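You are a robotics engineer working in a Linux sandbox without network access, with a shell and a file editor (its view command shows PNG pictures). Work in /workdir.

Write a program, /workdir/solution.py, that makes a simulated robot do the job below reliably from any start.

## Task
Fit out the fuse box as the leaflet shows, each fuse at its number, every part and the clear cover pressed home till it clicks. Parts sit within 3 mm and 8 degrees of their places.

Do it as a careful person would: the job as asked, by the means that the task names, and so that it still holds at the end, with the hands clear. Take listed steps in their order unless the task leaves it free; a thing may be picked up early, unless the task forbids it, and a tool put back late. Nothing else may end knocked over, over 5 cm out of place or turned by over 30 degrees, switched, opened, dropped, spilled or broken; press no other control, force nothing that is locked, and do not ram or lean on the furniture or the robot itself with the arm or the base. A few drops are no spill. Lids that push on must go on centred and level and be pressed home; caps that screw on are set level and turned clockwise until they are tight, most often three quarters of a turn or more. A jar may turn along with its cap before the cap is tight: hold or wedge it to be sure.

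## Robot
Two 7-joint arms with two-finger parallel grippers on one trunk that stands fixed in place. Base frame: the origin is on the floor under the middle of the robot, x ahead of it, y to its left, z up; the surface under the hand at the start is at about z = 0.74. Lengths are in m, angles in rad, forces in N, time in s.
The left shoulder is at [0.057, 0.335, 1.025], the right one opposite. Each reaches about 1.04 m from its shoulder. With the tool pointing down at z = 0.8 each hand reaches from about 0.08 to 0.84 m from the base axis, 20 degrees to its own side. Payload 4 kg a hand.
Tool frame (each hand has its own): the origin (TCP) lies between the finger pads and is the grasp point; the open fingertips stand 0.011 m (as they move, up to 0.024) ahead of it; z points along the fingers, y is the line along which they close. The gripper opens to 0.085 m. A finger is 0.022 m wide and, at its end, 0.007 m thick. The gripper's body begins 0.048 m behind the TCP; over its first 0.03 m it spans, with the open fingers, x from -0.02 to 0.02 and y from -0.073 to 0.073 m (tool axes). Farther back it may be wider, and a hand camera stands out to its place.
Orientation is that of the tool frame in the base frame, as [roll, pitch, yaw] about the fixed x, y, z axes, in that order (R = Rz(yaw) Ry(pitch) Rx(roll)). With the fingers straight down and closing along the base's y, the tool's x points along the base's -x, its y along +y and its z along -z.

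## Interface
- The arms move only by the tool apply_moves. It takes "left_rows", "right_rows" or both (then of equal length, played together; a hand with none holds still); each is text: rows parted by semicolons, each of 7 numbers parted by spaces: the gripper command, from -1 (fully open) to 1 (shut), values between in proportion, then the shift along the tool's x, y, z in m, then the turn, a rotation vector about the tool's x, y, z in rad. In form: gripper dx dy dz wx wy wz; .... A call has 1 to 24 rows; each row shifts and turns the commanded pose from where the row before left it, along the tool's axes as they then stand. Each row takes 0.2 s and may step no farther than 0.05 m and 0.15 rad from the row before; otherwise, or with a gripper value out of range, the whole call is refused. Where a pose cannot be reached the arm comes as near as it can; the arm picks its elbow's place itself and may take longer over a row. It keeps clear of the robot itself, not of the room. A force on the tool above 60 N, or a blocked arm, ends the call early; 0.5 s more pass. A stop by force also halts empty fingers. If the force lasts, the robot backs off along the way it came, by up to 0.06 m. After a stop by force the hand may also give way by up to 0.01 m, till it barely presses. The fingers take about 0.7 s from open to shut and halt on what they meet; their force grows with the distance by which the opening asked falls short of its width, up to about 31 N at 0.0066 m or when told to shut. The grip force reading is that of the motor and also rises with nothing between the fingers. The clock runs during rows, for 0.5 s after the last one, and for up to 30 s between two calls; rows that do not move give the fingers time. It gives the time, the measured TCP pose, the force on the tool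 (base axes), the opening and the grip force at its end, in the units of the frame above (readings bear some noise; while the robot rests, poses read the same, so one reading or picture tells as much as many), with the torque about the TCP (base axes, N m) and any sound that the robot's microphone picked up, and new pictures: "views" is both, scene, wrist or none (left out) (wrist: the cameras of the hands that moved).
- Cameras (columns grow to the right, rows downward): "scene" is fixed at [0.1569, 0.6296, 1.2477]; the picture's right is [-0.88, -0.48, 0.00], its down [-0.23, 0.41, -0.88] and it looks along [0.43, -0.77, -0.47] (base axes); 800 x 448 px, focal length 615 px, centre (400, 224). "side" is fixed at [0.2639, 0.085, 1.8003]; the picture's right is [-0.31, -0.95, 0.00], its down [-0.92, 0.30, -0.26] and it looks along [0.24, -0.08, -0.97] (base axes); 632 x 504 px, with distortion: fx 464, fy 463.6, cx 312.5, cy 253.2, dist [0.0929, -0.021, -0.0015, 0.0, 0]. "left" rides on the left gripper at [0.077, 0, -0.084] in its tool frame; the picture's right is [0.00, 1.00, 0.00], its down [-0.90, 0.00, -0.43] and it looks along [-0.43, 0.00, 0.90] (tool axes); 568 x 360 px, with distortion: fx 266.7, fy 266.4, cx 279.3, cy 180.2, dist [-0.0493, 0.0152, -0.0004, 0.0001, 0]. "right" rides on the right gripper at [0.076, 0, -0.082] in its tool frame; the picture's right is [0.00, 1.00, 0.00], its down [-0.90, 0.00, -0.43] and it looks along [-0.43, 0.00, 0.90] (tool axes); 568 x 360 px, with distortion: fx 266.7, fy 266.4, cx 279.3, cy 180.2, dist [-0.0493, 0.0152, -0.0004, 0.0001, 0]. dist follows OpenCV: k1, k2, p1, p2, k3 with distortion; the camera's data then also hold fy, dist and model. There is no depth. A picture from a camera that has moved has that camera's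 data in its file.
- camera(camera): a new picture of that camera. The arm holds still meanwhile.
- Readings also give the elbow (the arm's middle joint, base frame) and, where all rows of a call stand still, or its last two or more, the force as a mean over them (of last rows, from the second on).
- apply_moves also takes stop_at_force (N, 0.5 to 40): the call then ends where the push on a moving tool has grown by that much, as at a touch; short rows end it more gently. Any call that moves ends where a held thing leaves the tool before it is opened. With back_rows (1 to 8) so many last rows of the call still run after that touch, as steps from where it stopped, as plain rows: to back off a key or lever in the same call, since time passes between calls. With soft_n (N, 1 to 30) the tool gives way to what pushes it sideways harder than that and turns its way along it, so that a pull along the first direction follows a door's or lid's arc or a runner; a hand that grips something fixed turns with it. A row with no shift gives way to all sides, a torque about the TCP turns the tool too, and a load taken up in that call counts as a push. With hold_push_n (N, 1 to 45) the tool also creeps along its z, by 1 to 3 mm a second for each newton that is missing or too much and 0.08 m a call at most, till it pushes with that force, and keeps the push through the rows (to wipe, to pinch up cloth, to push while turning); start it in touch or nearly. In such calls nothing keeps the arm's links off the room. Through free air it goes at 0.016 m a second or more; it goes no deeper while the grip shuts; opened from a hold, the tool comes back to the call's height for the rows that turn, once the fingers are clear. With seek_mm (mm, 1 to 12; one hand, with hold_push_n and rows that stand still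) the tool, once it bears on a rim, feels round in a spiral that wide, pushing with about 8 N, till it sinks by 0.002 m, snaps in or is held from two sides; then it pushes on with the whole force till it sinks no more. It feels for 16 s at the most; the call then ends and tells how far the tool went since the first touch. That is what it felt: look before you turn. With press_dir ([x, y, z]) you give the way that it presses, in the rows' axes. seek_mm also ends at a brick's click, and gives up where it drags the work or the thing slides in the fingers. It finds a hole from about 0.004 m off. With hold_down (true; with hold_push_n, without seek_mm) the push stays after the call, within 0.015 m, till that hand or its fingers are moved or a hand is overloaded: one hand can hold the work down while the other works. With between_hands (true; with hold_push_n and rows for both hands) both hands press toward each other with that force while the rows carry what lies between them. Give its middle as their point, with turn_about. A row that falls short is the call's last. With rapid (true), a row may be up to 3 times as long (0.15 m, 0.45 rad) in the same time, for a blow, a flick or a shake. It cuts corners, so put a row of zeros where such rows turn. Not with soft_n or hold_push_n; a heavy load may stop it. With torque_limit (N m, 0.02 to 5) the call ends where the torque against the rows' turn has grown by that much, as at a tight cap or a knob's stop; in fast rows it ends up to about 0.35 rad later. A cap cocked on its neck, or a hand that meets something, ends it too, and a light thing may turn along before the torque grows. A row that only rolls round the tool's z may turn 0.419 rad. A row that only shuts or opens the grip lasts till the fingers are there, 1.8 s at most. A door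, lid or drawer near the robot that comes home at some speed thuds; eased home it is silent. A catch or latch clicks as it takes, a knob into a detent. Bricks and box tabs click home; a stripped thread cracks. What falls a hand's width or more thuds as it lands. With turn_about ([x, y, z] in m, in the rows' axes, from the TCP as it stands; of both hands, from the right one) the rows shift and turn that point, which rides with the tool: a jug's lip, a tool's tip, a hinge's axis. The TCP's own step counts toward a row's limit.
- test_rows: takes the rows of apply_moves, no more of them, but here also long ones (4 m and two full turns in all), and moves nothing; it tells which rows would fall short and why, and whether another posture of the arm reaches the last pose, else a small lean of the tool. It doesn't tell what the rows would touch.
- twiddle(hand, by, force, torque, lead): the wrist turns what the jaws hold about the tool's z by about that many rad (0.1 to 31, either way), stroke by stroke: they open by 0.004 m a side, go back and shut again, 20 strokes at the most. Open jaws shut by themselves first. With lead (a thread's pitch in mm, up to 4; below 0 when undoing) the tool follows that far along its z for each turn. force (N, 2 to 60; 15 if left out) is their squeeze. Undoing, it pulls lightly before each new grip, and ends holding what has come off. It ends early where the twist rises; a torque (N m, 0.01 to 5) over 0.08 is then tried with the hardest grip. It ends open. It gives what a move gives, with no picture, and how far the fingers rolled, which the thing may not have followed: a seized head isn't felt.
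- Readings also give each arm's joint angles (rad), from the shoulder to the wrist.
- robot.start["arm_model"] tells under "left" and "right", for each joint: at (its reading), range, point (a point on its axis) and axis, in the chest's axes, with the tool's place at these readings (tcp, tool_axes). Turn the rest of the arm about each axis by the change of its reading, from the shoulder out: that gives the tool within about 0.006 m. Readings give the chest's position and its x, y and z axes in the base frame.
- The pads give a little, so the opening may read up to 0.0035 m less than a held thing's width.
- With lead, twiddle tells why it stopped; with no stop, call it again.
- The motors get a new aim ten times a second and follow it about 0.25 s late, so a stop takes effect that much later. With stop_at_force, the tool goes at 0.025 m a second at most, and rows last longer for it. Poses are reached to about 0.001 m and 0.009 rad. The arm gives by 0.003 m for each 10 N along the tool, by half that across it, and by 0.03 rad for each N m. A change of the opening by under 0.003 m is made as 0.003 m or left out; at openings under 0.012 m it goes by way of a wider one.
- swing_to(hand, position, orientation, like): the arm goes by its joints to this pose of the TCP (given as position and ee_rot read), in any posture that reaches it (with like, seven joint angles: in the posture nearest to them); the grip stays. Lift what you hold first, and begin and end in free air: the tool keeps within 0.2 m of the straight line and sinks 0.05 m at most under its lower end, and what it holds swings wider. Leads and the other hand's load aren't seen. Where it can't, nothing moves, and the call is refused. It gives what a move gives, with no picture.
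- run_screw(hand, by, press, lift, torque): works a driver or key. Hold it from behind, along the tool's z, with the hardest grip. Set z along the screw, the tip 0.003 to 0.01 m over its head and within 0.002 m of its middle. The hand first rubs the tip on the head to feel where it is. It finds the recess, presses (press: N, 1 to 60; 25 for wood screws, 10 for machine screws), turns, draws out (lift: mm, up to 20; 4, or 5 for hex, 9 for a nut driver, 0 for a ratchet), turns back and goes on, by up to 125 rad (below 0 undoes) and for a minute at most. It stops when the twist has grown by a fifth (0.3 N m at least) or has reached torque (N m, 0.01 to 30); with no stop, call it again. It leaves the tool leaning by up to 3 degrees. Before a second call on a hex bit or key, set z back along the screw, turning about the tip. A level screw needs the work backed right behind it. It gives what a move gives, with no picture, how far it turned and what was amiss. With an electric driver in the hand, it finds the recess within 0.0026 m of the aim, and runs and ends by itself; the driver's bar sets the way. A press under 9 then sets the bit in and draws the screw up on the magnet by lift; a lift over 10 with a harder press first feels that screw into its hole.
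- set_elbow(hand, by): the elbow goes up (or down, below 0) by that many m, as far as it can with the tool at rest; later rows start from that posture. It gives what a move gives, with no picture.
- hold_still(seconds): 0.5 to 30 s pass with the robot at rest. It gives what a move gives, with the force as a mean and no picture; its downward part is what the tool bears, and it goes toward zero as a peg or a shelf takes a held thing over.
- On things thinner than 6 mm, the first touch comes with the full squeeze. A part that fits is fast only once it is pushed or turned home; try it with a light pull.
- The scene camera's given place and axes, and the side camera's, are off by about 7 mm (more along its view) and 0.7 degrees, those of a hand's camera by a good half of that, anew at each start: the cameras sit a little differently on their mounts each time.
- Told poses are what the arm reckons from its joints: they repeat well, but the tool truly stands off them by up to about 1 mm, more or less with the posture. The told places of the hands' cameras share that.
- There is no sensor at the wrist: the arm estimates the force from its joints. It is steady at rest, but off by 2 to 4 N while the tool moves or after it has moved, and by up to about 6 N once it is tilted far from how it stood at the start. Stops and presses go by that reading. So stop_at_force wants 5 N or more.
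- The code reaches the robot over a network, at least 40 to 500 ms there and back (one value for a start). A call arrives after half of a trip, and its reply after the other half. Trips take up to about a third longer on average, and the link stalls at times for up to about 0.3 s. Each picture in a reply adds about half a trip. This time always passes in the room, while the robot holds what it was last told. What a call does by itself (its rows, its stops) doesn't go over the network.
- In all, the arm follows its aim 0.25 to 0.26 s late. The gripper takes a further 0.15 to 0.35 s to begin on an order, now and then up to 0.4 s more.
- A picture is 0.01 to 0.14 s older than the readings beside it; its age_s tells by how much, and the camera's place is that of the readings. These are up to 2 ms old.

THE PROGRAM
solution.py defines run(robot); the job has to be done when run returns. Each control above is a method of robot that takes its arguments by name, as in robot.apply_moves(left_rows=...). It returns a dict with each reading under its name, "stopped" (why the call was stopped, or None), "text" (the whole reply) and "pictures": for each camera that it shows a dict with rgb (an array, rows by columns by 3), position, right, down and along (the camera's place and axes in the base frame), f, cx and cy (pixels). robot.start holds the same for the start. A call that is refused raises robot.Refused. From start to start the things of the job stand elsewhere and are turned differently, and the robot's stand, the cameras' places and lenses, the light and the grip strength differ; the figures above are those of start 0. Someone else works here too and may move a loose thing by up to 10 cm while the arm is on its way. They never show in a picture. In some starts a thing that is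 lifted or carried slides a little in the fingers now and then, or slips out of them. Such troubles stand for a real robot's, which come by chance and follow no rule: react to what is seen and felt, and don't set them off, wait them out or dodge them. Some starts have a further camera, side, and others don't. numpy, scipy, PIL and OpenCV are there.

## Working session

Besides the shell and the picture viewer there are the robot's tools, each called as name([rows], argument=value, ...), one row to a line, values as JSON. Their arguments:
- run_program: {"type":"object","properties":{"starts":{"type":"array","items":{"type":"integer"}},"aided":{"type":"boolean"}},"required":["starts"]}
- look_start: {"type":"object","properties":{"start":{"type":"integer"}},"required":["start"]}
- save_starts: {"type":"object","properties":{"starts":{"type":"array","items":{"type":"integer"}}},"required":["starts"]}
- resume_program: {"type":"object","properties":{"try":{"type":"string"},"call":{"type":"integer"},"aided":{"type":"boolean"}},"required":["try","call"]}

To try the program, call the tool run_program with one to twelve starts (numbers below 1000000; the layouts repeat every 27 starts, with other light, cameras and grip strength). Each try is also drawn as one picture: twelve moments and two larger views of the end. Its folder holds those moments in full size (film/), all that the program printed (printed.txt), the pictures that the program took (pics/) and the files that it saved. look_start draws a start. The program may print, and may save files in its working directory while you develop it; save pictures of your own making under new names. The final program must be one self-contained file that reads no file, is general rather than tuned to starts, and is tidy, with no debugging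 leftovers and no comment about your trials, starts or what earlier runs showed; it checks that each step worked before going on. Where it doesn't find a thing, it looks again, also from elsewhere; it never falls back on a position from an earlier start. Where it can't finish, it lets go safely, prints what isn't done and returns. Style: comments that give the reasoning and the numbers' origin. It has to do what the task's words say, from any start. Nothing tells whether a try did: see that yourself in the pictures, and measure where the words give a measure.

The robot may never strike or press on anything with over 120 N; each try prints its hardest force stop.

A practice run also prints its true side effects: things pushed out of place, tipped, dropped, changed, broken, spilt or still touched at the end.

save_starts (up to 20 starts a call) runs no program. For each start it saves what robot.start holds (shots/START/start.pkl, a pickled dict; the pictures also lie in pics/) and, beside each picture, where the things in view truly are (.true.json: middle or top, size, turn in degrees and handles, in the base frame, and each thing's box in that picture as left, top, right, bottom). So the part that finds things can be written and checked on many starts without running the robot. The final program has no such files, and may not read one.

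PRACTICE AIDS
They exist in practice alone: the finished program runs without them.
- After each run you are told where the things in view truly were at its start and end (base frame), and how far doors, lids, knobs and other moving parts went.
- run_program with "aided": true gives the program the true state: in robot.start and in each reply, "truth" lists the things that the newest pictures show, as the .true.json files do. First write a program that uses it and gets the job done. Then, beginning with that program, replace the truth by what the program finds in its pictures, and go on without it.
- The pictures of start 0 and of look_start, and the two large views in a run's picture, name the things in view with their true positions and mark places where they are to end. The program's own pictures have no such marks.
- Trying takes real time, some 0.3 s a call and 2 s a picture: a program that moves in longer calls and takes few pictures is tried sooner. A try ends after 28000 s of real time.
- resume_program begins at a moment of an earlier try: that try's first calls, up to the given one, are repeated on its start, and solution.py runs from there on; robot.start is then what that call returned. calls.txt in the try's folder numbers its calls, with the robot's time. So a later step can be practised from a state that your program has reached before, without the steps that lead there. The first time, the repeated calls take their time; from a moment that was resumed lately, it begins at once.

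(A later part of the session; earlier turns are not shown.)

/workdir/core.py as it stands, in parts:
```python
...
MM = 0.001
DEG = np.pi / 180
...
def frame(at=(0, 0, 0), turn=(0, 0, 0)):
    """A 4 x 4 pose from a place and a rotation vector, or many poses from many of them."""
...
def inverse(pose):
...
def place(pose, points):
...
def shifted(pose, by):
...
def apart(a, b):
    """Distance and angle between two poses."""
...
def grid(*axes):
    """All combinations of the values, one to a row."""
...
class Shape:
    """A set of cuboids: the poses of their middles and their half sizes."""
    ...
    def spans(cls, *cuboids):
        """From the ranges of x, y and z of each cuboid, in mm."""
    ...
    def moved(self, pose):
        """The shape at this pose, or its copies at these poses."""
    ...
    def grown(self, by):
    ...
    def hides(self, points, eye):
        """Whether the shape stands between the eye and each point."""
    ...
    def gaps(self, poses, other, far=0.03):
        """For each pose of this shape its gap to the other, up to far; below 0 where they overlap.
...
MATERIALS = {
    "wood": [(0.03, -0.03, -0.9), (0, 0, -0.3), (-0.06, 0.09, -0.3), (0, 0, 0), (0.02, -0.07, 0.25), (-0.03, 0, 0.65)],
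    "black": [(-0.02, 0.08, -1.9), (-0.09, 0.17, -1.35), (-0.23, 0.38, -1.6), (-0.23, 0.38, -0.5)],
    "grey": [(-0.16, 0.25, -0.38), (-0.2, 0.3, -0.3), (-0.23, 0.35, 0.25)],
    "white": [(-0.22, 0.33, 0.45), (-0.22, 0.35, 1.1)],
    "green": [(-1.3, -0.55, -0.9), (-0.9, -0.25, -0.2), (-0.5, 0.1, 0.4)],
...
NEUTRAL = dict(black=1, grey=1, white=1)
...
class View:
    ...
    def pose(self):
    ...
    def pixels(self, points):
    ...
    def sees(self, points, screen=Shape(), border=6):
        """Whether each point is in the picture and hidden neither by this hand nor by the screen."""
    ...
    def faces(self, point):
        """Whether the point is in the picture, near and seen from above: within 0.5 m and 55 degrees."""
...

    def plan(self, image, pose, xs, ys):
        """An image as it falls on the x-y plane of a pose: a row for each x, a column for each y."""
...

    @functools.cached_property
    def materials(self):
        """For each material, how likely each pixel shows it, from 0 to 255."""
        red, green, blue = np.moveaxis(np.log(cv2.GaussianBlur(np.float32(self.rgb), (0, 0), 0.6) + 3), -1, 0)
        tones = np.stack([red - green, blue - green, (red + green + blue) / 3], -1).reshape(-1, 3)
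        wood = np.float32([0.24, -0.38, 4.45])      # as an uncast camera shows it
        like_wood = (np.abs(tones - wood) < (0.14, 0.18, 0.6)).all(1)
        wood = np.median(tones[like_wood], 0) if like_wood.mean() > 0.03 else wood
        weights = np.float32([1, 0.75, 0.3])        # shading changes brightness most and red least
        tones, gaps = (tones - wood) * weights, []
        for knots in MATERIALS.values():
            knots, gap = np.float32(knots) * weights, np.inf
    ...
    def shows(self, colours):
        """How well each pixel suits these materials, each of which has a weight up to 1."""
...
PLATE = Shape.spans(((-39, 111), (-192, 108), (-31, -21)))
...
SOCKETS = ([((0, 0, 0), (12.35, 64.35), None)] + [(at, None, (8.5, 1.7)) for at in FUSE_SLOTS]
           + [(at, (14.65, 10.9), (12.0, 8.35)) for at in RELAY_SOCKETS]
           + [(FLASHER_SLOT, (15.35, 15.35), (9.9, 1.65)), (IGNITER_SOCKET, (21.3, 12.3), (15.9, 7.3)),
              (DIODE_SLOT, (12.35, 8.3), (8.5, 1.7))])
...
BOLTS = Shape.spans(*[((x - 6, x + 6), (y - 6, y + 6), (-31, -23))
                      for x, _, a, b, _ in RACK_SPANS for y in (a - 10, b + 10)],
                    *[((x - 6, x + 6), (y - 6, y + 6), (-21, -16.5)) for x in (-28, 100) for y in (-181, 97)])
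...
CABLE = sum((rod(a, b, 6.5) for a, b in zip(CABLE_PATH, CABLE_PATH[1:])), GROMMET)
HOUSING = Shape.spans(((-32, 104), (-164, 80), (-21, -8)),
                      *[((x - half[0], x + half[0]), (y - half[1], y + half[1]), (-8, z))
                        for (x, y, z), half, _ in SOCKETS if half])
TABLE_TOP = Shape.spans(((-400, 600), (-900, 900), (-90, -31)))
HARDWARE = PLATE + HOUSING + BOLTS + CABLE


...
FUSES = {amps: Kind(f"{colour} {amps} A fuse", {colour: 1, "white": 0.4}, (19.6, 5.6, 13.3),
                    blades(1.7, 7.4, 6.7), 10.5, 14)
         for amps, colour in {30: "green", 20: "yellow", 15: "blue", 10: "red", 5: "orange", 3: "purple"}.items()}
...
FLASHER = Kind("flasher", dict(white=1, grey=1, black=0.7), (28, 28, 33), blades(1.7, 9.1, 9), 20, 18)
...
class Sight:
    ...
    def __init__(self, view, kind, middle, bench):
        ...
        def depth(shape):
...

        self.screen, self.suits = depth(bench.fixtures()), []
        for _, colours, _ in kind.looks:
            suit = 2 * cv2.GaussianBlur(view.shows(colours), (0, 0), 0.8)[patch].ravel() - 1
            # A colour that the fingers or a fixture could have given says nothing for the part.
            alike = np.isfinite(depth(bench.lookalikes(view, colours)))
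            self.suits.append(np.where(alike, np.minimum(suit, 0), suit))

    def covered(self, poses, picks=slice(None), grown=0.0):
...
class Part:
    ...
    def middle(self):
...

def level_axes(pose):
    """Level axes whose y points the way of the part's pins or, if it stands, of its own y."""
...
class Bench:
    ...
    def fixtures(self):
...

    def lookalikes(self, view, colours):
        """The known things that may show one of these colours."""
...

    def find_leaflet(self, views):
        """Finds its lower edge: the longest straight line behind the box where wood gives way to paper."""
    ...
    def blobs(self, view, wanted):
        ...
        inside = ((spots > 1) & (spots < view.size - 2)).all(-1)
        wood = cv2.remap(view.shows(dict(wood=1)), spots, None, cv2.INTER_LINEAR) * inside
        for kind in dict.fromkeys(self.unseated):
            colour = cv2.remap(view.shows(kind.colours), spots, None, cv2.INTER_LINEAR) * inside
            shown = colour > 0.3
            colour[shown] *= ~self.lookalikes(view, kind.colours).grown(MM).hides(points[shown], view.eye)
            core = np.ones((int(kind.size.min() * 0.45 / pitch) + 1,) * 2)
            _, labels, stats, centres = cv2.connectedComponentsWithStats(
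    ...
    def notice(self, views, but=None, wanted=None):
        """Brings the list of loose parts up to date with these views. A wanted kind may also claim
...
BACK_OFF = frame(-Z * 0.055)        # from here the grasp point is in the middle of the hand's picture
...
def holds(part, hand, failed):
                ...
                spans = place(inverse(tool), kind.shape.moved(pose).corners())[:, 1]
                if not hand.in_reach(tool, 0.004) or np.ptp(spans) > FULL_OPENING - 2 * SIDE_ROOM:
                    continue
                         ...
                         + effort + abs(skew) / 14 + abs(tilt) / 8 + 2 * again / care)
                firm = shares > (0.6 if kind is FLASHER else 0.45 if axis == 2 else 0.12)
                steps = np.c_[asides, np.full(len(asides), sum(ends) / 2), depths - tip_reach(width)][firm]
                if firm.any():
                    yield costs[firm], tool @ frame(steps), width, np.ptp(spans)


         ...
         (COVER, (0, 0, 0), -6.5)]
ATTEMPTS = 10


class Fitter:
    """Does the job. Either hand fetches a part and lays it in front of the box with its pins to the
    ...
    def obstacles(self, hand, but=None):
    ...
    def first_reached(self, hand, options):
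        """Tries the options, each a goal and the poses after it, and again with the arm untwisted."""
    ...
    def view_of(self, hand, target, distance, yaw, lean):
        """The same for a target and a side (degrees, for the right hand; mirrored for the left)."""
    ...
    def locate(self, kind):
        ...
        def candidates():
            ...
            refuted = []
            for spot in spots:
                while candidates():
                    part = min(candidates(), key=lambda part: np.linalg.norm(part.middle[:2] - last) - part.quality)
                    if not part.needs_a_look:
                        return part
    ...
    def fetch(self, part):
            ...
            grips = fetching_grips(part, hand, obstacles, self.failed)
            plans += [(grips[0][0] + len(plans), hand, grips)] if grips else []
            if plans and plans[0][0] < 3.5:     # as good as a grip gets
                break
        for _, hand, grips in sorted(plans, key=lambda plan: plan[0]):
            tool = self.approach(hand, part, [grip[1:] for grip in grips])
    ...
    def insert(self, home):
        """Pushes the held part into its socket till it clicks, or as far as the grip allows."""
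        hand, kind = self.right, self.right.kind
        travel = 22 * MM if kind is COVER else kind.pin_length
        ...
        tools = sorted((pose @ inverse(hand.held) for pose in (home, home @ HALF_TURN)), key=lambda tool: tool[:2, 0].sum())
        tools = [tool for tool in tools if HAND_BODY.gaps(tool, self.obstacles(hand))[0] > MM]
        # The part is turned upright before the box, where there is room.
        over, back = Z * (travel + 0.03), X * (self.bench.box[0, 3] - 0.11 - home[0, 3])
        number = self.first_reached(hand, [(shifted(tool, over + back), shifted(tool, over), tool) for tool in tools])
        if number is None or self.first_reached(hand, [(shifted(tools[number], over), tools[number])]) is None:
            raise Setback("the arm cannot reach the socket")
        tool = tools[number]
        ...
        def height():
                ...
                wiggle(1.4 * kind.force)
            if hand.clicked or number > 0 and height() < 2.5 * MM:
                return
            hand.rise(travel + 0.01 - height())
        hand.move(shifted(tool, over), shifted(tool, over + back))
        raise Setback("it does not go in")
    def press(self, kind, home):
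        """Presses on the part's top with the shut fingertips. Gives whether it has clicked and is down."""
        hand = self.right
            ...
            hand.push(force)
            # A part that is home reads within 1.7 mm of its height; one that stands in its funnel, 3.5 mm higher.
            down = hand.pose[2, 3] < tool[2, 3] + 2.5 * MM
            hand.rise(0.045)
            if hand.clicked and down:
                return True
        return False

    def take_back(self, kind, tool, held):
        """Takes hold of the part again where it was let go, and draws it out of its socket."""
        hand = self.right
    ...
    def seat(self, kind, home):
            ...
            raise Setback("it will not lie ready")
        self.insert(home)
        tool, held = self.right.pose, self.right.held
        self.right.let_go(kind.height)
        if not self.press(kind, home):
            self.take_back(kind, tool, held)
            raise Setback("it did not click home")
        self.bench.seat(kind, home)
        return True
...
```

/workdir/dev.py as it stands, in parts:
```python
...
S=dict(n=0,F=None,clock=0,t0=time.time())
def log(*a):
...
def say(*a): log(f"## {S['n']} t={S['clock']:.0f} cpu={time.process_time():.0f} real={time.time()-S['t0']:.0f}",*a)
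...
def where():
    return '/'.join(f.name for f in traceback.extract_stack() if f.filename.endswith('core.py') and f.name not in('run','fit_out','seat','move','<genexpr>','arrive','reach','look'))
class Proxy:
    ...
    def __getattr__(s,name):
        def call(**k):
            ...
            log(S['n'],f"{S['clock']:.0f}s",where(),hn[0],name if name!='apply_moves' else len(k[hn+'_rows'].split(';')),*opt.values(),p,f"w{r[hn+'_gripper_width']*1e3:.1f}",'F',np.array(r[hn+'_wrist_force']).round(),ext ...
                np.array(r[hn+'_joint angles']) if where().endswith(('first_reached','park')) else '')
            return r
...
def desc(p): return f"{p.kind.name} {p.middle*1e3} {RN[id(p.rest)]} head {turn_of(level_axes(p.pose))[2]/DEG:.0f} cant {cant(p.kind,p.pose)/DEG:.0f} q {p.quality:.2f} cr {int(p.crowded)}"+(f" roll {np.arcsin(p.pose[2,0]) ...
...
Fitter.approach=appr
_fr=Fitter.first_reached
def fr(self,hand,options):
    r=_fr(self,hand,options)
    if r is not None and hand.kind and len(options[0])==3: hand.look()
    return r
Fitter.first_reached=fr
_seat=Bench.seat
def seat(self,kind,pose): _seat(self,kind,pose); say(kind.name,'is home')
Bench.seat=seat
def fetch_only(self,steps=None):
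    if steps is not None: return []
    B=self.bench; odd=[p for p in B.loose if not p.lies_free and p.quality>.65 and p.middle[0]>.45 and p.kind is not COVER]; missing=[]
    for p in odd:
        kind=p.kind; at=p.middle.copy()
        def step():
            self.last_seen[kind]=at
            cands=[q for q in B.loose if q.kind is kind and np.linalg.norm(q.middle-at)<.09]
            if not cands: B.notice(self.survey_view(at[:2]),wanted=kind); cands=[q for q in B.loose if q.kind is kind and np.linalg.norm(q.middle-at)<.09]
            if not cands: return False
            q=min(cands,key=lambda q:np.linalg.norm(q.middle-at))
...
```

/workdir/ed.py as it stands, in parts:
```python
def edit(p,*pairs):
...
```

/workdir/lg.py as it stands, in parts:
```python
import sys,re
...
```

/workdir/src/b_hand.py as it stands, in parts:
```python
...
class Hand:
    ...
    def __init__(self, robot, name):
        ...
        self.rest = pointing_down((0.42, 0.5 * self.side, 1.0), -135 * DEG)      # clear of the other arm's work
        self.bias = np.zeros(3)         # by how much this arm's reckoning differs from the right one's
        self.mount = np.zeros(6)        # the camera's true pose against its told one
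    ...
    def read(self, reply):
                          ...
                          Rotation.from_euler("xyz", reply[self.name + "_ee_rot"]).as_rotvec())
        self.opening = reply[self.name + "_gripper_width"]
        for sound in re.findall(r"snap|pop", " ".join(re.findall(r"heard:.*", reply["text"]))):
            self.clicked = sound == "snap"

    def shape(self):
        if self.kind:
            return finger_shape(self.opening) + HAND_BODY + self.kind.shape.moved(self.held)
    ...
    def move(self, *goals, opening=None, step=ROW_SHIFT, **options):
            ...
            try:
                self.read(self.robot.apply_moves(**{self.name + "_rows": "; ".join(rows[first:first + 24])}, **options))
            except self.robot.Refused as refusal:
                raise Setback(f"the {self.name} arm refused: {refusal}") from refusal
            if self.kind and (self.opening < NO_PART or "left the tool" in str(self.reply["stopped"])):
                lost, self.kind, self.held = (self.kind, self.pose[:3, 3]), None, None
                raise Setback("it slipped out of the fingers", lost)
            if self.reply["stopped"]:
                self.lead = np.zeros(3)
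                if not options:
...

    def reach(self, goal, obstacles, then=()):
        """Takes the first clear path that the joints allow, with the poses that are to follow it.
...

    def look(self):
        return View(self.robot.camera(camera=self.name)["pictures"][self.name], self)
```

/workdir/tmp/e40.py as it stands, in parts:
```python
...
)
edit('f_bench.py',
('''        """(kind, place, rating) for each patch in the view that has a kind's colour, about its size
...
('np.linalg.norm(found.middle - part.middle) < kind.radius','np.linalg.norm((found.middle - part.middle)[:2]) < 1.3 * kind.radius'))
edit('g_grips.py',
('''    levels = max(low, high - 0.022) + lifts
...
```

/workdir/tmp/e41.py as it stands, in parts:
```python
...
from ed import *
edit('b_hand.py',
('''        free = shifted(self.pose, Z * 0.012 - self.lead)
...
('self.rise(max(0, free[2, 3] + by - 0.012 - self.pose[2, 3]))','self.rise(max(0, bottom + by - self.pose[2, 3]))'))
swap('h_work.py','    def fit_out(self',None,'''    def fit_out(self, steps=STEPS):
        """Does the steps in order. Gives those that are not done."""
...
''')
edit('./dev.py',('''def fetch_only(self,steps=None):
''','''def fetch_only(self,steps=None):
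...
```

View /workdir/tmp/a.png

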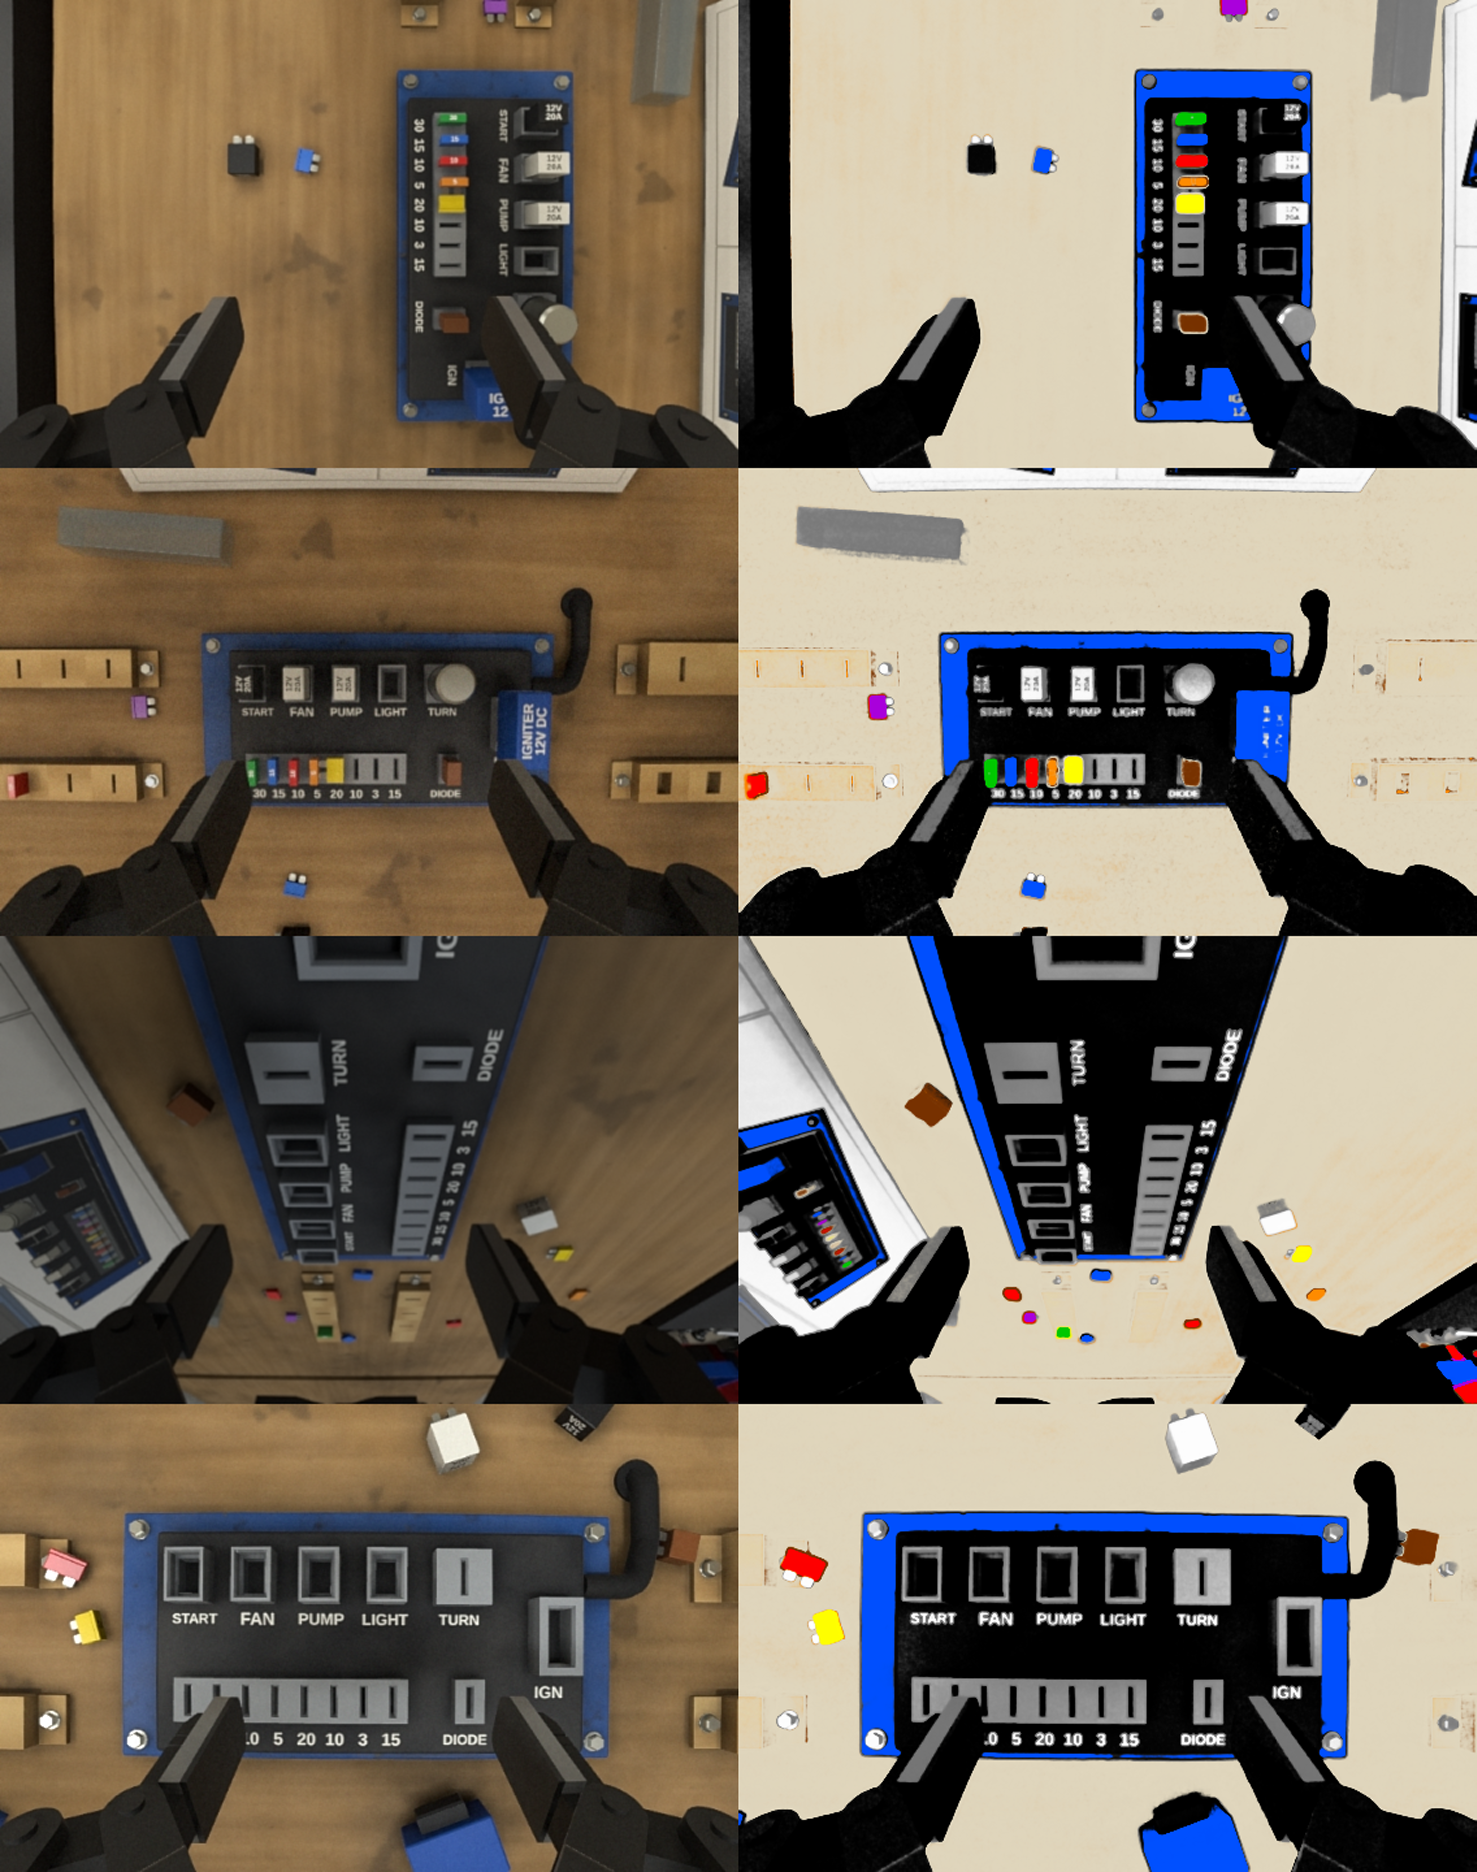

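```bash
cd /workdir && cat > tmp/m6.py <<'EOF'
import sys; sys.path.insert(0,'/workdir')
from xl import *
# share of white / grey on socket tops and bare housing; brightness of black relay against the housing
for s in (55,56,58,60,61,62,63,64,68,74,77,80):
    run=f'034_start{s}'; ns=[n for n in looks(run,'survey')+looks(run,'inspect') if n<130]; out=[]; rel=[]
    for n in ns:
        v=load(run,n)
        if v.hand.box is None: continue
        box=v.hand.box
        top=place(box,grid((58,60,76,78),np.arange(-105,-82,4),[2])*MM); bare=place(box,grid((20,25,30,35),np.arange(-110,70,6),[-8])*MM)
        if not v.faces(top.mean(0)): continue
        r=[]
        for pts in (top,bare):
            ok=v.sees(pts)
            if ok.sum()<10: break
            px=np.int32(v.pixels(pts[ok]).round()); r+=[v.materials[m][px[:,1],px[:,0]].mean()/255 for m in ('black','grey','white')]
        if len(r)==6: out.append(r)
    o=np.array(out); print(s,len(o),'top b/g/w',o[:,:3].mean(0),'max w',o[:,2].max().round(2),'bare',o[:,3:].mean(0),'max g',o[:,4].max().round(2))
EOF
python tmp/m6.py; python lg.py 034_start64 885 925 "##|new|gone|inspected|chosen|take |track" | cut -c1-150;  python lg.py 034_start62 687 790 "##|new|gone|inspected|chosen|take |track" | cut -c1-150
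```

```text
55 5 top b/g/w [0.05 0.66 0.28] max w 0.41 bare [0.98 0.02 0.  ] max g 0.03
56 6 top b/g/w [0.06 0.55 0.38] max w 0.49 bare [0.95 0.05 0.  ] max g 0.11
58 6 top b/g/w [0.06 0.59 0.34] max w 0.53 bare [0.96 0.03 0.  ] max g 0.08
60 5 top b/g/w [0.07 0.68 0.24] max w 0.35 bare [0.98 0.02 0.  ] max g 0.03
61 4 top b/g/w [0.08 0.63 0.28] max w 0.39 bare [0.97 0.03 0.  ] max g 0.05
62 3 top b/g/w [0.06 0.66 0.27] max w 0.36 bare [0.98 0.02 0.  ] max g 0.04
63 5 top b/g/w [0.08 0.58 0.33] max w 0.49 bare [0.97 0.03 0.  ] max g 0.06
64 6 top b/g/w [0.03 0.6  0.36] max w 0.46 bare [0.96 0.04 0.  ] max g 0.09
68 6 top b/g/w [0.03 0.59 0.38] max w 0.55 bare [0.88 0.12 0.  ] max g 0.31
74 5 top b/g/w [0.04 0.58 0.36] max w 0.48 bare [0.95 0.05 0.  ] max g 0.13
77 5 top b/g/w [0.08 0.64 0.27] max w 0.44 bare [0.97 0.03 0.  ] max g 0.05
80 5 top b/g/w [0.06 0.67 0.26] max w 0.39 bare [0.98 0.02 0.  ] max g 0.04
## 885 t=1511 cpu=119 real=2204 red 10 A fuse: it slipped out of the fingers
 inspected red 10 A fuse -> red 10 A fuse [578.4 200.5 759.5] free head 2 cant 86 q 0.79 cr 1
 track True red 10 A fuse [578.5 199.9 759.5] free head 1 cant 86 q 0.79 cr 1 moved [ 0.1 -0.6 0. ] 1.3
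 chosen axis 0 off 0 lean 20 tilt -1 open 32 tiplow 756.3 aside 8 at [578.5 199.3 784.6]
906 1548s persist/fetch/take l 1 [579.2 199.4 784.3] w19.7 F [0. 1. 2.]
 new red 10 A fuse [413.3 69.3 742.4] flat head 18 cant 0 q 0.87 cr 0
 track True red 10 A fuse [413.3 68. 742.4] flat head 18 cant 0 q 0.87 cr 0 moved [-0. -1.2 -0. ] 0.2
 chosen axis 0 off 0 lean 60 tilt -0 open 32 tiplow 740.0 aside -7 at [419.2 49.5 761.3]
924 1574s persist/pick/take r 1 [419.7 49.6 761.4] w19.7 F [ 2. -1. -1.]
## 687 t=1065 cpu=102 real=1582 diode: it slipped out of the fingers
 new diode [ 543.8 -190.4 755.3] up head 179 cant 90 q 0.63 cr 1
 inspected diode -> None
 new diode [ 548.6 -189.4 755.3] up head -1 cant 90 q 0.82 cr 1
 new diode [ 545.2 -187.9 771.3] down head -176 cant 90 q 0.75 cr 1
 gone diode [ 548.6 -189.4 755.3] up head -1 cant 90 q 0.82 cr 1
 inspected diode -> diode [ 545.4 -189.8 771. ] free head 89 cant 89 q 0.64 cr 1
 track True diode [ 545.8 -192.3 771. ] free head 87 cant 89 q 0.64 cr 1 moved [ 0.4 -2.5 0. ] 2.0
 chosen axis 2 off 0 lean 40 tilt 0 open 36 tiplow 767.7 aside 8 at [ 541.9 -199.7 792.5]
718 1107s persist/fetch/take r 1 [ 542. -199.1 790.5] w18.5 F [1. 1. 3.]
719 1108s persist/fetch/take r 1 [ 542. -199.1 790.5] w30.4 F [0. 1. 3.]
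## 719 t=1108 cpu=110 real=1648 diode: the fingers did not close on it as planned
 inspected diode -> diode [ 542.6 -189.1 771.2] free head -91 cant 89 q 0.68 cr 1
 track True diode [ 542.8 -187.5 771.2] free head -91 cant 89 q 0.68 cr 1 moved [0.1 1.6 0. ] 0.3
 chosen axis 2 off 0 lean 20 tilt -1 open 33 tiplow 765.7 aside 8 at [ 546.5 -188.6 791.9]
736 1133s persist/fetch/take r 1 [ 545.5 -188.8 792.2] w18.5 F [1. 0. 1.]
737 1134s persist/fetch/take r 1 [ 545.5 -188.8 792.2] w30.4 F [0. 0. 0.]
## 737 t=1134 cpu=114 real=1684 diode: the fingers did not close on it as planned
 inspected diode -> diode [ 544.8 -189.5 772.1] free head 1 cant 89 q 0.69 cr 1
 track True diode [ 544.8 -188.2 772.1] free head 3 cant 89 q 0.69 cr 1 moved [ 0. 1.3 -0. ] 2.3
 chosen axis 0 off 0 lean 21 tilt 5 open 27 tiplow 766.2 aside 4 at [ 546.9 -191.9 794.2]
754 1162s persist/fetch/take r 1 [ 548.5 -192.4 794.9] w18.7 F [4. 1. 3.]
 new diode [396.8 14.1 745. ] flat head 26 cant 0 q 0.86 cr 0
 track True diode [396.7 13.8 745. ] flat head 26 cant 0 q 0.86 cr 0 moved [-0.1 -0.3 -0. ] 0.2
 chosen axis 0 off 0 lean 60 tilt -0 open 30 tiplow 740.1 aside -5 at [405.2 -3.3 761.4]
775 1190s persist/pick/take r 1 [405.4 -3.7 761.6] w18.7 F [ 1. -0. 3.]
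```

```bash
cd /workdir && cat > tmp/m7.py <<'EOF'
import sys; sys.path.insert(0,'/workdir')
from xl import *
v=load('034_start64',19); v.hand.box=load('034_start64',154).hand.box; v.hand.mount=load('034_start64',154).hand.mount
xs,ys=np.arange(-45,115,.5),np.arange(-200,115,.5)
im=v.plan(v.rgb,v.hand.box@frame(-Z*8*MM),xs*MM,ys*MM)
w=v.plan(v.shows(dict(white=1,grey=1)),v.hand.box@frame(-Z*8*MM),xs*MM,ys*MM)
n,l,st,c=cv2.connectedComponentsWithStats(cv2.dilate(np.uint8(w>.5),np.ones((1,7))))
for s in st[1:]:
    if s[4]>60: print('x',xs[s[1]],xs[min(s[1]+s[3],len(xs)-1)],'y',ys[s[0]]+1.5,ys[min(s[0]+s[2],len(ys)-1)]-1.5)
EOF
python tmp/m7.py
```

```text
x -45.0 2.0 y -167.5 -124.0
x -45.0 12.0 y -65.5 76.0
x -35.5 42.5 y -183.5 -167.0
x -35.5 -34.0 y -117.5 30.0
x -35.5 107.5 y -97.0 100.0
x -26.5 -19.0 y -111.0 -84.5
x -27.0 -19.0 y -61.5 -50.0
x -27.0 -19.0 y -43.0 -36.5
x -27.0 -19.0 y -29.5 -18.5
x -27.0 -18.5 y -13.5 -2.0
x -27.0 -18.5 y 5.5 11.5
x -27.0 -19.0 y 19.0 27.0
x -14.5 11.5 y -109.5 -91.5
x 0.0 8.5 y -154.5 -137.5
x 13.5 59.5 y -167.0 -139.5
x 41.5 49.0 y -106.0 -82.0
x 41.5 49.0 y -65.0 -38.5
x 41.5 49.5 y -29.0 -2.5
x 41.0 49.5 y 10.5 31.0
x 41.5 49.0 y 43.0 70.5
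x 43.0 58.0 y -184.0 -182.0
x 53.5 86.5 y -113.5 -80.0
x 54.0 86.5 y -65.0 -41.5
x 54.0 86.5 y -26.0 -2.5
x 54.5 86.5 y 12.5 36.5
x 54.5 87.0 y 51.5 75.5
x 86.5 106.5 y -183.0 -167.5
x 106.0 107.0 y -169.0 -101.5
```

```bash
cd /workdir && cat > tmp/e42.py <<'EOF'
import sys; sys.path.insert(0,'/workdir')
from ed import *
edit('d_box.py',
('''HOUSING = Shape.spans(((-32, 104), (-164, 80), (-21, -8)),
                      *[((x - half[0], x + half[0]), (y - half[1], y + half[1]), (-8, z))
                        for (x, y, z), half, _ in SOCKETS if half])
TABLE_TOP = Shape.spans(((-400, 600), (-900, 900), (-90, -31)))
HARDWARE = PLATE + HOUSING + BOLTS + CABLE
''','''CASE = Shape.spans(((-32, 104), (-164, 80), (-21, -8)))
BLOCKS = Shape.spans(*[((x - half[0], x + half[0]), (y - half[1], y + half[1]), (-8, z))
                       for (x, y, z), half, _ in SOCKETS if half])
TABLE_TOP = Shape.spans(((-400, 600), (-900, 900), (-90, -31)))
HARDWARE = PLATE + CASE + BLOCKS + BOLTS + CABLE
# The colours that the box itself shows: the case, what is on it, and the plate's rim round it.
LABELS = Shape.spans(*[((x - 4, x + 4), ys, (-9, -8)) for x, ys in ((-23, (-111, 62)), (45, (-106, 71)), (4, (-155, -137)))])
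RIM = Shape.spans(*[(xs, (-192, 108), (-31, -21)) for xs in ((-39, -32), (104, 111))],
                  *[((-39, 111), ys, (-31, -21)) for ys in ((-192, -164), (80, 108))])
BOX_LOOKS = [(CASE, ["black"]), (BLOCKS + LABELS + BOLTS + CABLE, NEUTRAL), (RIM, ["blue", "black", "grey"])]
'''))
swap('f_bench.py','    def lookalikes(','    def find_leaflet','''    def lookalikes(self, view, colour):
        """The known things that may show this colour."""
        known = [(shape.moved(self.box), colours) for shape, colours in BOX_LOOKS]
        known += [(kind.body.moved(pose), kind.colours | NEUTRAL) for kind, pose in self.seated]
        return sum((shape for shape, colours in known if colour in colours), view.fingers + self.leaflet).grown(1.2 * MM)

''')
edit('f_bench.py',
('''        wood = cv2.remap(view.shows(dict(wood=1)), spots, None, cv2.INTER_LINEAR) * inside
        for kind in dict.fromkeys(self.unseated):
            colour = cv2.remap(view.shows(kind.colours), spots, None, cv2.INTER_LINEAR) * inside
            shown = colour > 0.3
            colour[shown] *= ~self.lookalikes(view, kind.colours).grown(MM).hides(points[shown], view.eye)
''','''        plans = {name: cv2.remap(view.shows({name: 1}), spots, None, cv2.INTER_LINEAR) * inside for name in MATERIALS}
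        wood = plans.pop("wood")
        for name, plan in plans.items():
            shown = plan > 0.05
            plan[shown] *= ~self.lookalikes(view, name).grown(MM).hides(points[shown], view.eye)
        for kind in dict.fromkeys(self.unseated):
            colour = sum(plans[name] * weight for name, weight in kind.colours.items())
'''))
edit('e_parts.py',
('''        self.screen, self.suits = depth(bench.fixtures()), []
        for _, colours, _ in kind.looks:
            suit = 2 * cv2.GaussianBlur(view.shows(colours), (0, 0), 0.8)[patch].ravel() - 1
            # A colour that the fingers or a fixture could have given says nothing for the part.
            alike = np.isfinite(depth(bench.lookalikes(view, colours)))
            self.suits.append(np.where(alike, np.minimum(suit, 0), suit))
''','''        @functools.cache
        def shown(name):
            """How likely each ray shows this material, and the same where no known thing could have given it."""
            share = cv2.GaussianBlur(view.shows({name: 1}), (0, 0), 0.8)[patch].ravel()
            return np.array([share, share * np.isinf(depth(bench.lookalikes(view, name)))])

        self.screen, self.suits = depth(bench.fixtures()), []
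        for _, colours, _ in kind.looks:
            suit, telling = 2 * sum(shown(name) * weight for name, weight in colours.items()) - 1
            self.suits.append(np.maximum(np.minimum(suit, 0), telling))
'''),
('''def level_axes(pose):''','''def has_shifted(view, kind, pose):
    """Whether a fuse that is held upright has slid or turned in the fingers. Down the picture its side
    and its top are two bands on the table; their bounds tell its place, and their widths its turn."""
    across, up = view.tool[:3, 1], pose[:3, 2]
    near = np.cross(up, across)
    near *= np.sign(near @ (view.eye - pose[:3, 3]))
    slides, turns = grid(np.arange(-8, 8, 0.1) * MM, np.arange(-30, 18) * DEG).T
    poses = frame(pose[:3, 3] + np.outer(slides, up), np.outer(turns, np.cross(near, up)))
    edges = np.array([near * y * kind.thickness / 2 + up * z * kind.height / 2 for y, z in ((1, -1), (1, 1), (-1, 1))])
    bounds = view.pixels(edges @ poses[:, :3, :3].transpose(0, 2, 1) + poses[:, None, :3, 3])[..., 1]
    rows = np.arange(bounds.min() - 2, bounds.max() + 2, 0.1)
    columns = view.pixels(pose[:3, 3] + np.outer(np.linspace(-0.4, 0.4, 17) * kind.width, across))[:, 0]
    tones = np.median(np.log(view.colours(np.stack(np.meshgrid(columns, rows), -1)) + 15), 1)
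    tones -= 0.6 * tones.mean(1, keepdims=True)     # hue counts for more than brightness
    sums = np.cumsum(np.r_[[np.zeros(3)], tones - tones.mean(0)], 0)
    bounds = np.pad(np.searchsorted(rows, bounds), ((0, 0), (1, 1)), constant_values=(0, len(rows)))
    best = ((np.diff(sums[bounds], axis=1) ** 2).sum(-1) / np.maximum(np.diff(bounds), 1)).sum(1).argmax()
    # Blur widens the bright top, so that a fuse that sits true reads as -1.8 +- 0.9 mm and -9 +- 1.5 degrees.
    return abs(slides[best] + 1.8 * MM) > 4 * MM or abs(turns[best] + 9 * DEG) > 4.5 * DEG


def level_axes(pose):'''))
edit('g_grips.py',
('''                if not hand.in_reach(tool, 0.004) or np.ptp''','''                if not hand.in_reach(tool, -0.01) or np.ptp'''),
('''                firm = shares > (0.6 if kind is FLASHER else 0.45 if axis == 2 else 0.12)
                steps = np.c_[asides, np.full(len(asides), sum(ends) / 2), depths - tip_reach(width)][firm]
                if firm.any():
                    yield costs[firm], tool @ frame(steps), width, np.ptp(spans)
''','''                tools = tool @ frame(np.c_[asides, np.full(len(asides), sum(ends) / 2), depths - tip_reach(width)])
                fit = ((shares > (0.6 if kind is FLASHER else 0.45 if axis == 2 else 0.12))
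                       & hand.in_reach(tools, 3 * MM) & hand.in_reach(tools @ BACK_OFF, 3 * MM))
                if fit.any():
                    yield costs[fit], tools[fit], width, np.ptp(spans)
'''))
edit('b_hand.py',
('''        self.opening = reply[self.name + "_gripper_width"]
''','''        self.opening, self.elbow = reply[self.name + "_gripper_width"], reply[self.name + "_elbow"][2]
'''),
('''    def shape(self):
        if self.kind:''','''    def order(self, control, **arguments):
        """Calls one of the robot's controls, and sees whether the hand still holds what it held."""
        try:
            self.read(getattr(self.robot, control)(**arguments))
        except self.robot.Refused as refusal:
            raise Setback(f"the {self.name} arm refused: {refusal}") from refusal
        if self.kind and (self.opening < NO_PART or "left the tool" in str(self.reply["stopped"])):
            lost, self.kind, self.held = (self.kind, self.pose[:3, 3]), None, None
            raise Setback("it slipped out of the fingers", lost)

    def shape(self):
        if self.kind:'''),
('''            try:
                self.read(self.robot.apply_moves(**{self.name + "_rows": "; ".join(rows[first:first + 24])}, **options))
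            except self.robot.Refused as refusal:
                raise Setback(f"the {self.name} arm refused: {refusal}") from refusal
            if self.kind and (self.opening < NO_PART or "left the tool" in str(self.reply["stopped"])):
                lost, self.kind, self.held = (self.kind, self.pose[:3, 3]), None, None
                raise Setback("it slipped out of the fingers", lost)
''','''            self.order("apply_moves", **{self.name + "_rows": "; ".join(rows[first:first + 24])}, **options)
'''))
swap('b_hand.py','    def reach(self','    def look(self','''    def follow(self, path):
        """Goes along the path with the elbow kept up: left to itself, the arm may swing it down onto the
        table, which it meets at a height of 0.86 m. Gives False where the joints don't allow that."""
        while True:
            if self.elbow < 1.15:
                self.order("set_elbow", hand=self.name, by=0.3)
            rows = int((self.elbow - 0.88) / 0.045)     # a row takes the elbow down by no more than that
            if rows < 2 or not path:
                return rows >= 2
            self.move(*path[:rows])
            path = path[rows:]

    def reach(self, goal, obstacles, then=()):
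        """Takes the first clear path that the joints allow, with the poses that are to follow it.
        Gives whether the hand arrived."""
        if not self.in_reach(np.array([goal, *then])).all():
            return False
        path = next((path for path in self.paths(goal, obstacles) if self.can_follow([*path, *then])), None)
        if path is not None and not self.follow(path):
            self.untwist()
        return path is not None and self.at(goal)

    def at(self, goal):
        distance, angle = apart(self.pose, goal)
        return distance < 0.012 and angle < 0.06

    def untwist(self):
        """Swings to its resting place in an easy posture, from a height that clears all on the table."""
        if not self.at(self.rest):
            self.move(shifted(self.pose, (-0.05, 0, max(0, 0.97 - self.pose[2, 3]))))
        self.order("swing_to", hand=self.name, position=self.rest[:3, 3].tolist(), like=self.easy,
                   orientation=Rotation.from_matrix(self.rest[:3, :3]).as_euler("xyz").tolist())

    def park(self, obstacles):
        """Goes to its resting place, and untwists the arm where that has wound itself up."""
        there = self.at(self.rest) or self.reach(self.rest, obstacles)
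        if not there or np.abs(np.subtract(self.reply[self.name + "_joint angles"], self.easy)).max() > 1.2:
            self.untwist()

''')
edit('b_hand.py',
('''        self.bias = np.zeros(3) ''','''        self.easy = [0.4 * -self.side, 0.35, 0, 1.7, 0, 1.1, 0]     # elbow up, each joint far from its stops
        self.bias = np.zeros(3) '''))
edit('h_work.py',
('''            plans += [(grips[0][0] + len(plans), hand, grips)] if grips else []
            if plans and plans[0][0] < 3.5:     # as good as a grip gets
                break
''','''            plans += [(grips[0][0] + 1.5 * len(plans), hand, grips)] if grips else []
'''),
('''            for spot in spots:
                while candidates():
                    part = min(candidates(), key=lambda part: np.linalg.norm(part.middle[:2] - last) - part.quality)
''','''            for number, spot in enumerate(spots):
                # A twin that is not accounted for may have fallen onto the socket, so it is sought nearby first.
                while len(candidates()) >= (1 if again or number > 3 else self.bench.unseated.count(kind)):
                    part = min(candidates(), key=lambda part: np.linalg.norm(part.middle[:2] - last) - 0.3 * part.quality)
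'''),
('''        """Pushes the held part into its socket till it clicks, or as far as the grip allows."""''',
 '''        """Pushes the held part into its socket till it clicks, or as far as the grip allows.
        Gives the tool's pose for the part at home."""'''),
('''        tools = [tool for tool in tools if HAND_BODY.gaps(tool, self.obstacles(hand))[0] > MM]
''','''        shape = finger_shape(kind.width) + HAND_BODY.grown(4 * MM)
        tools = [tool for tool in tools if shape.gaps(tool, self.obstacles(hand))[0] > -3 * MM]
'''),
('''        if number is None or self.first_reached(hand, [(shifted(tools[number], over), tools[number])]) is None:
''','''        if number is not None and kind in FUSES.values() and has_shifted(hand.look(), kind, hand.pose @ hand.held):
            raise Setback("it has shifted in the fingers")
        if number is None or self.first_reached(hand, [(shifted(tools[number], over), tools[number])]) is None:
'''),
('''            if hand.clicked or number > 0 and height() < 2.5 * MM:
                return
            hand.rise(travel + 0.01 - height())
''','''            # Pins that stand beside the slot let the hand sink too, as the part keels over in the fingers.
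            astray = np.linalg.norm((hand.pose - tool)[:2, 3]) > 3 * MM
            if hand.clicked or number > 0 and height() < 2.5 * MM and not astray:
                return tool
            hand.rise(travel + 0.01 - height())
            if astray:
                break
'''),
('''        """Presses on the part's top with the shut fingertips. Gives whether it has clicked and is down."""''',
 '''        """Presses on the part's top with the shut fingertips, harder if it hasn't clicked or isn't down.
        Gives how much higher than at home the top was felt."""'''),
('''            # A part that is home reads within 1.7 mm of its height; one that stands in its funnel, 3.5 mm higher.
            down = hand.pose[2, 3] < tool[2, 3] + 2.5 * MM
            hand.rise(0.045)
            if hand.clicked and down:
                return True
        return False
''','''            excess = hand.pose[2, 3] - tool[2, 3]
            hand.rise(0.045)
            if hand.clicked and excess < DOWN:
                break
        return excess
'''),
('''ATTEMPTS = 10
''','''DOWN = 2.5 * MM     # a part that is home reads within 1.7 mm of its height; one in its funnel, 3.5 mm higher
ATTEMPTS = 10
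'''),
('height() < 2.5 * MM and not astray','height() < DOWN and not astray'),
('''        """Takes hold of the part again where it was let go, and draws it out of its socket."""''',
 '''        """Takes hold of the part again as it was held, and draws it out of its socket."""'''),
('''        self.insert(home)
        tool, held = self.right.pose, self.right.held
        self.right.let_go(kind.height)
        if not self.press(kind, home):
            self.take_back(kind, tool, held)
            raise Setback("it did not click home")
''','''        tool, held = self.insert(home), self.right.held
        self.right.let_go(kind.height)
        excess = self.press(kind, home)
        if not self.right.clicked or excess > DOWN:
            if excess > -DOWN:      # else it has fallen over
                self.take_back(kind, shifted(tool, Z * excess), held)
            raise Setback("it did not click home", (kind, home[:3, 3]))
'''))
edit('./dev.py',
('''_fr=Fitter.first_reached
def fr(self,hand,options):
    r=_fr(self,hand,options)
    if r is not None and hand.kind and len(options[0])==3: hand.look()
    return r
Fitter.first_reached=fr
''','''_fr=Fitter.first_reached
def fr(self,hand,options):
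    r=_fr(self,hand,options)
    if r is not None and hand.kind and len(options[0])==3 and hand.kind in S.get('drop',[]):
        kind=hand.kind; S['drop'].remove(kind); rng=S.setdefault('rng',np.random.default_rng(start_no()))
        a,b=options[r][:2]; foot=lambda T:place(inverse(self.bench.box)@T@hand.held,-Z*kind.height/2)
        u=rng.uniform(); goal=shifted(b,X*rng.uniform(-.03-foot(b)[0],0)*(u<.75))
        hand.move(goal); 
        if u>.9: hand.move(shifted(goal,-Z*.022))
        say('DROP',kind.name,foot(hand.pose)*1e3); at=hand.pose[:3,3]; hand.let_go(.05)
        if kind in S.get('views',[]):
            T=hand.robot.camera(camera='right')['truth']; T=T['things'] if isinstance(T,dict) else T
            T=[t for t in T if t['name'].endswith(kind.name)]
            c=min((np.array(t['centre']) for t in T),key=lambda c:np.linalg.norm(c-at),default=at)
            for yaw,lean in((-180,-25),(-270,10),(-90,-55),(0,10),(-180,10)): self.view_of(hand,c,.18,yaw,lean)
        raise Setback('dropped on purpose',(kind,at))
    return r
Fitter.first_reached=fr
'''),
('''np.array(r[hn+'_joint angles']) if where().endswith(('first_reached','park')) else '')''',
 '''(np.array(r[hn+'_joint angles']),round(r[hn+'_elbow'][2],2)) if where().endswith(('follow','park','untwist')) else '')'''),
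("""'move','<genexpr>'""","""'move','order','view_from','view_of','<genexpr>'"""),
('''(np.array(r[hn+'_joint angles']),round(r[hn+'_elbow'][2],2))''','''f"{np.array(r[hn+'_joint angles'])} el {r[hn+'_elbow'][2]:.2f}"'''))
EOF
python tmp/e42.py && ./build.sh && grep -n "HOUSING" core.py xl.py dev.py; cat > tmp/m8.py <<'EOF'
import sys; sys.path.insert(0,'/workdir')
from xl import *
import dev
v=load('034_start58',903); B=bench_of(v); B.loose=[]
for k,_ in B.seated: B.unseated.remove(k)
t=time.time(); B.notice([v],wanted=FUSES[20]); print(time.time()-t); [print(dev.desc(p)) for p in B.loose]
for n in (804,861): v=load('034_start58',n); print(has_shifted(v,v.kind,v.tool@v.held))
EOF
python tmp/m8.py; rm -f log.txt
```

```text
0.869523286819458
cover [735.  178.7 752.8] up head 174 cant 0 q 0.57 cr 0
black relay [376.9  64.  747. ] flat head -1 cant 0 q 0.78 cr 0
blue 15 A fuse [428.9  64.6 742.3] flat head -101 cant 0 q 0.88 cr 0
yellow 20 A fuse [547.5  24.  773.3] flat head -179 cant 0 q 0.90 cr 1
False
True
```

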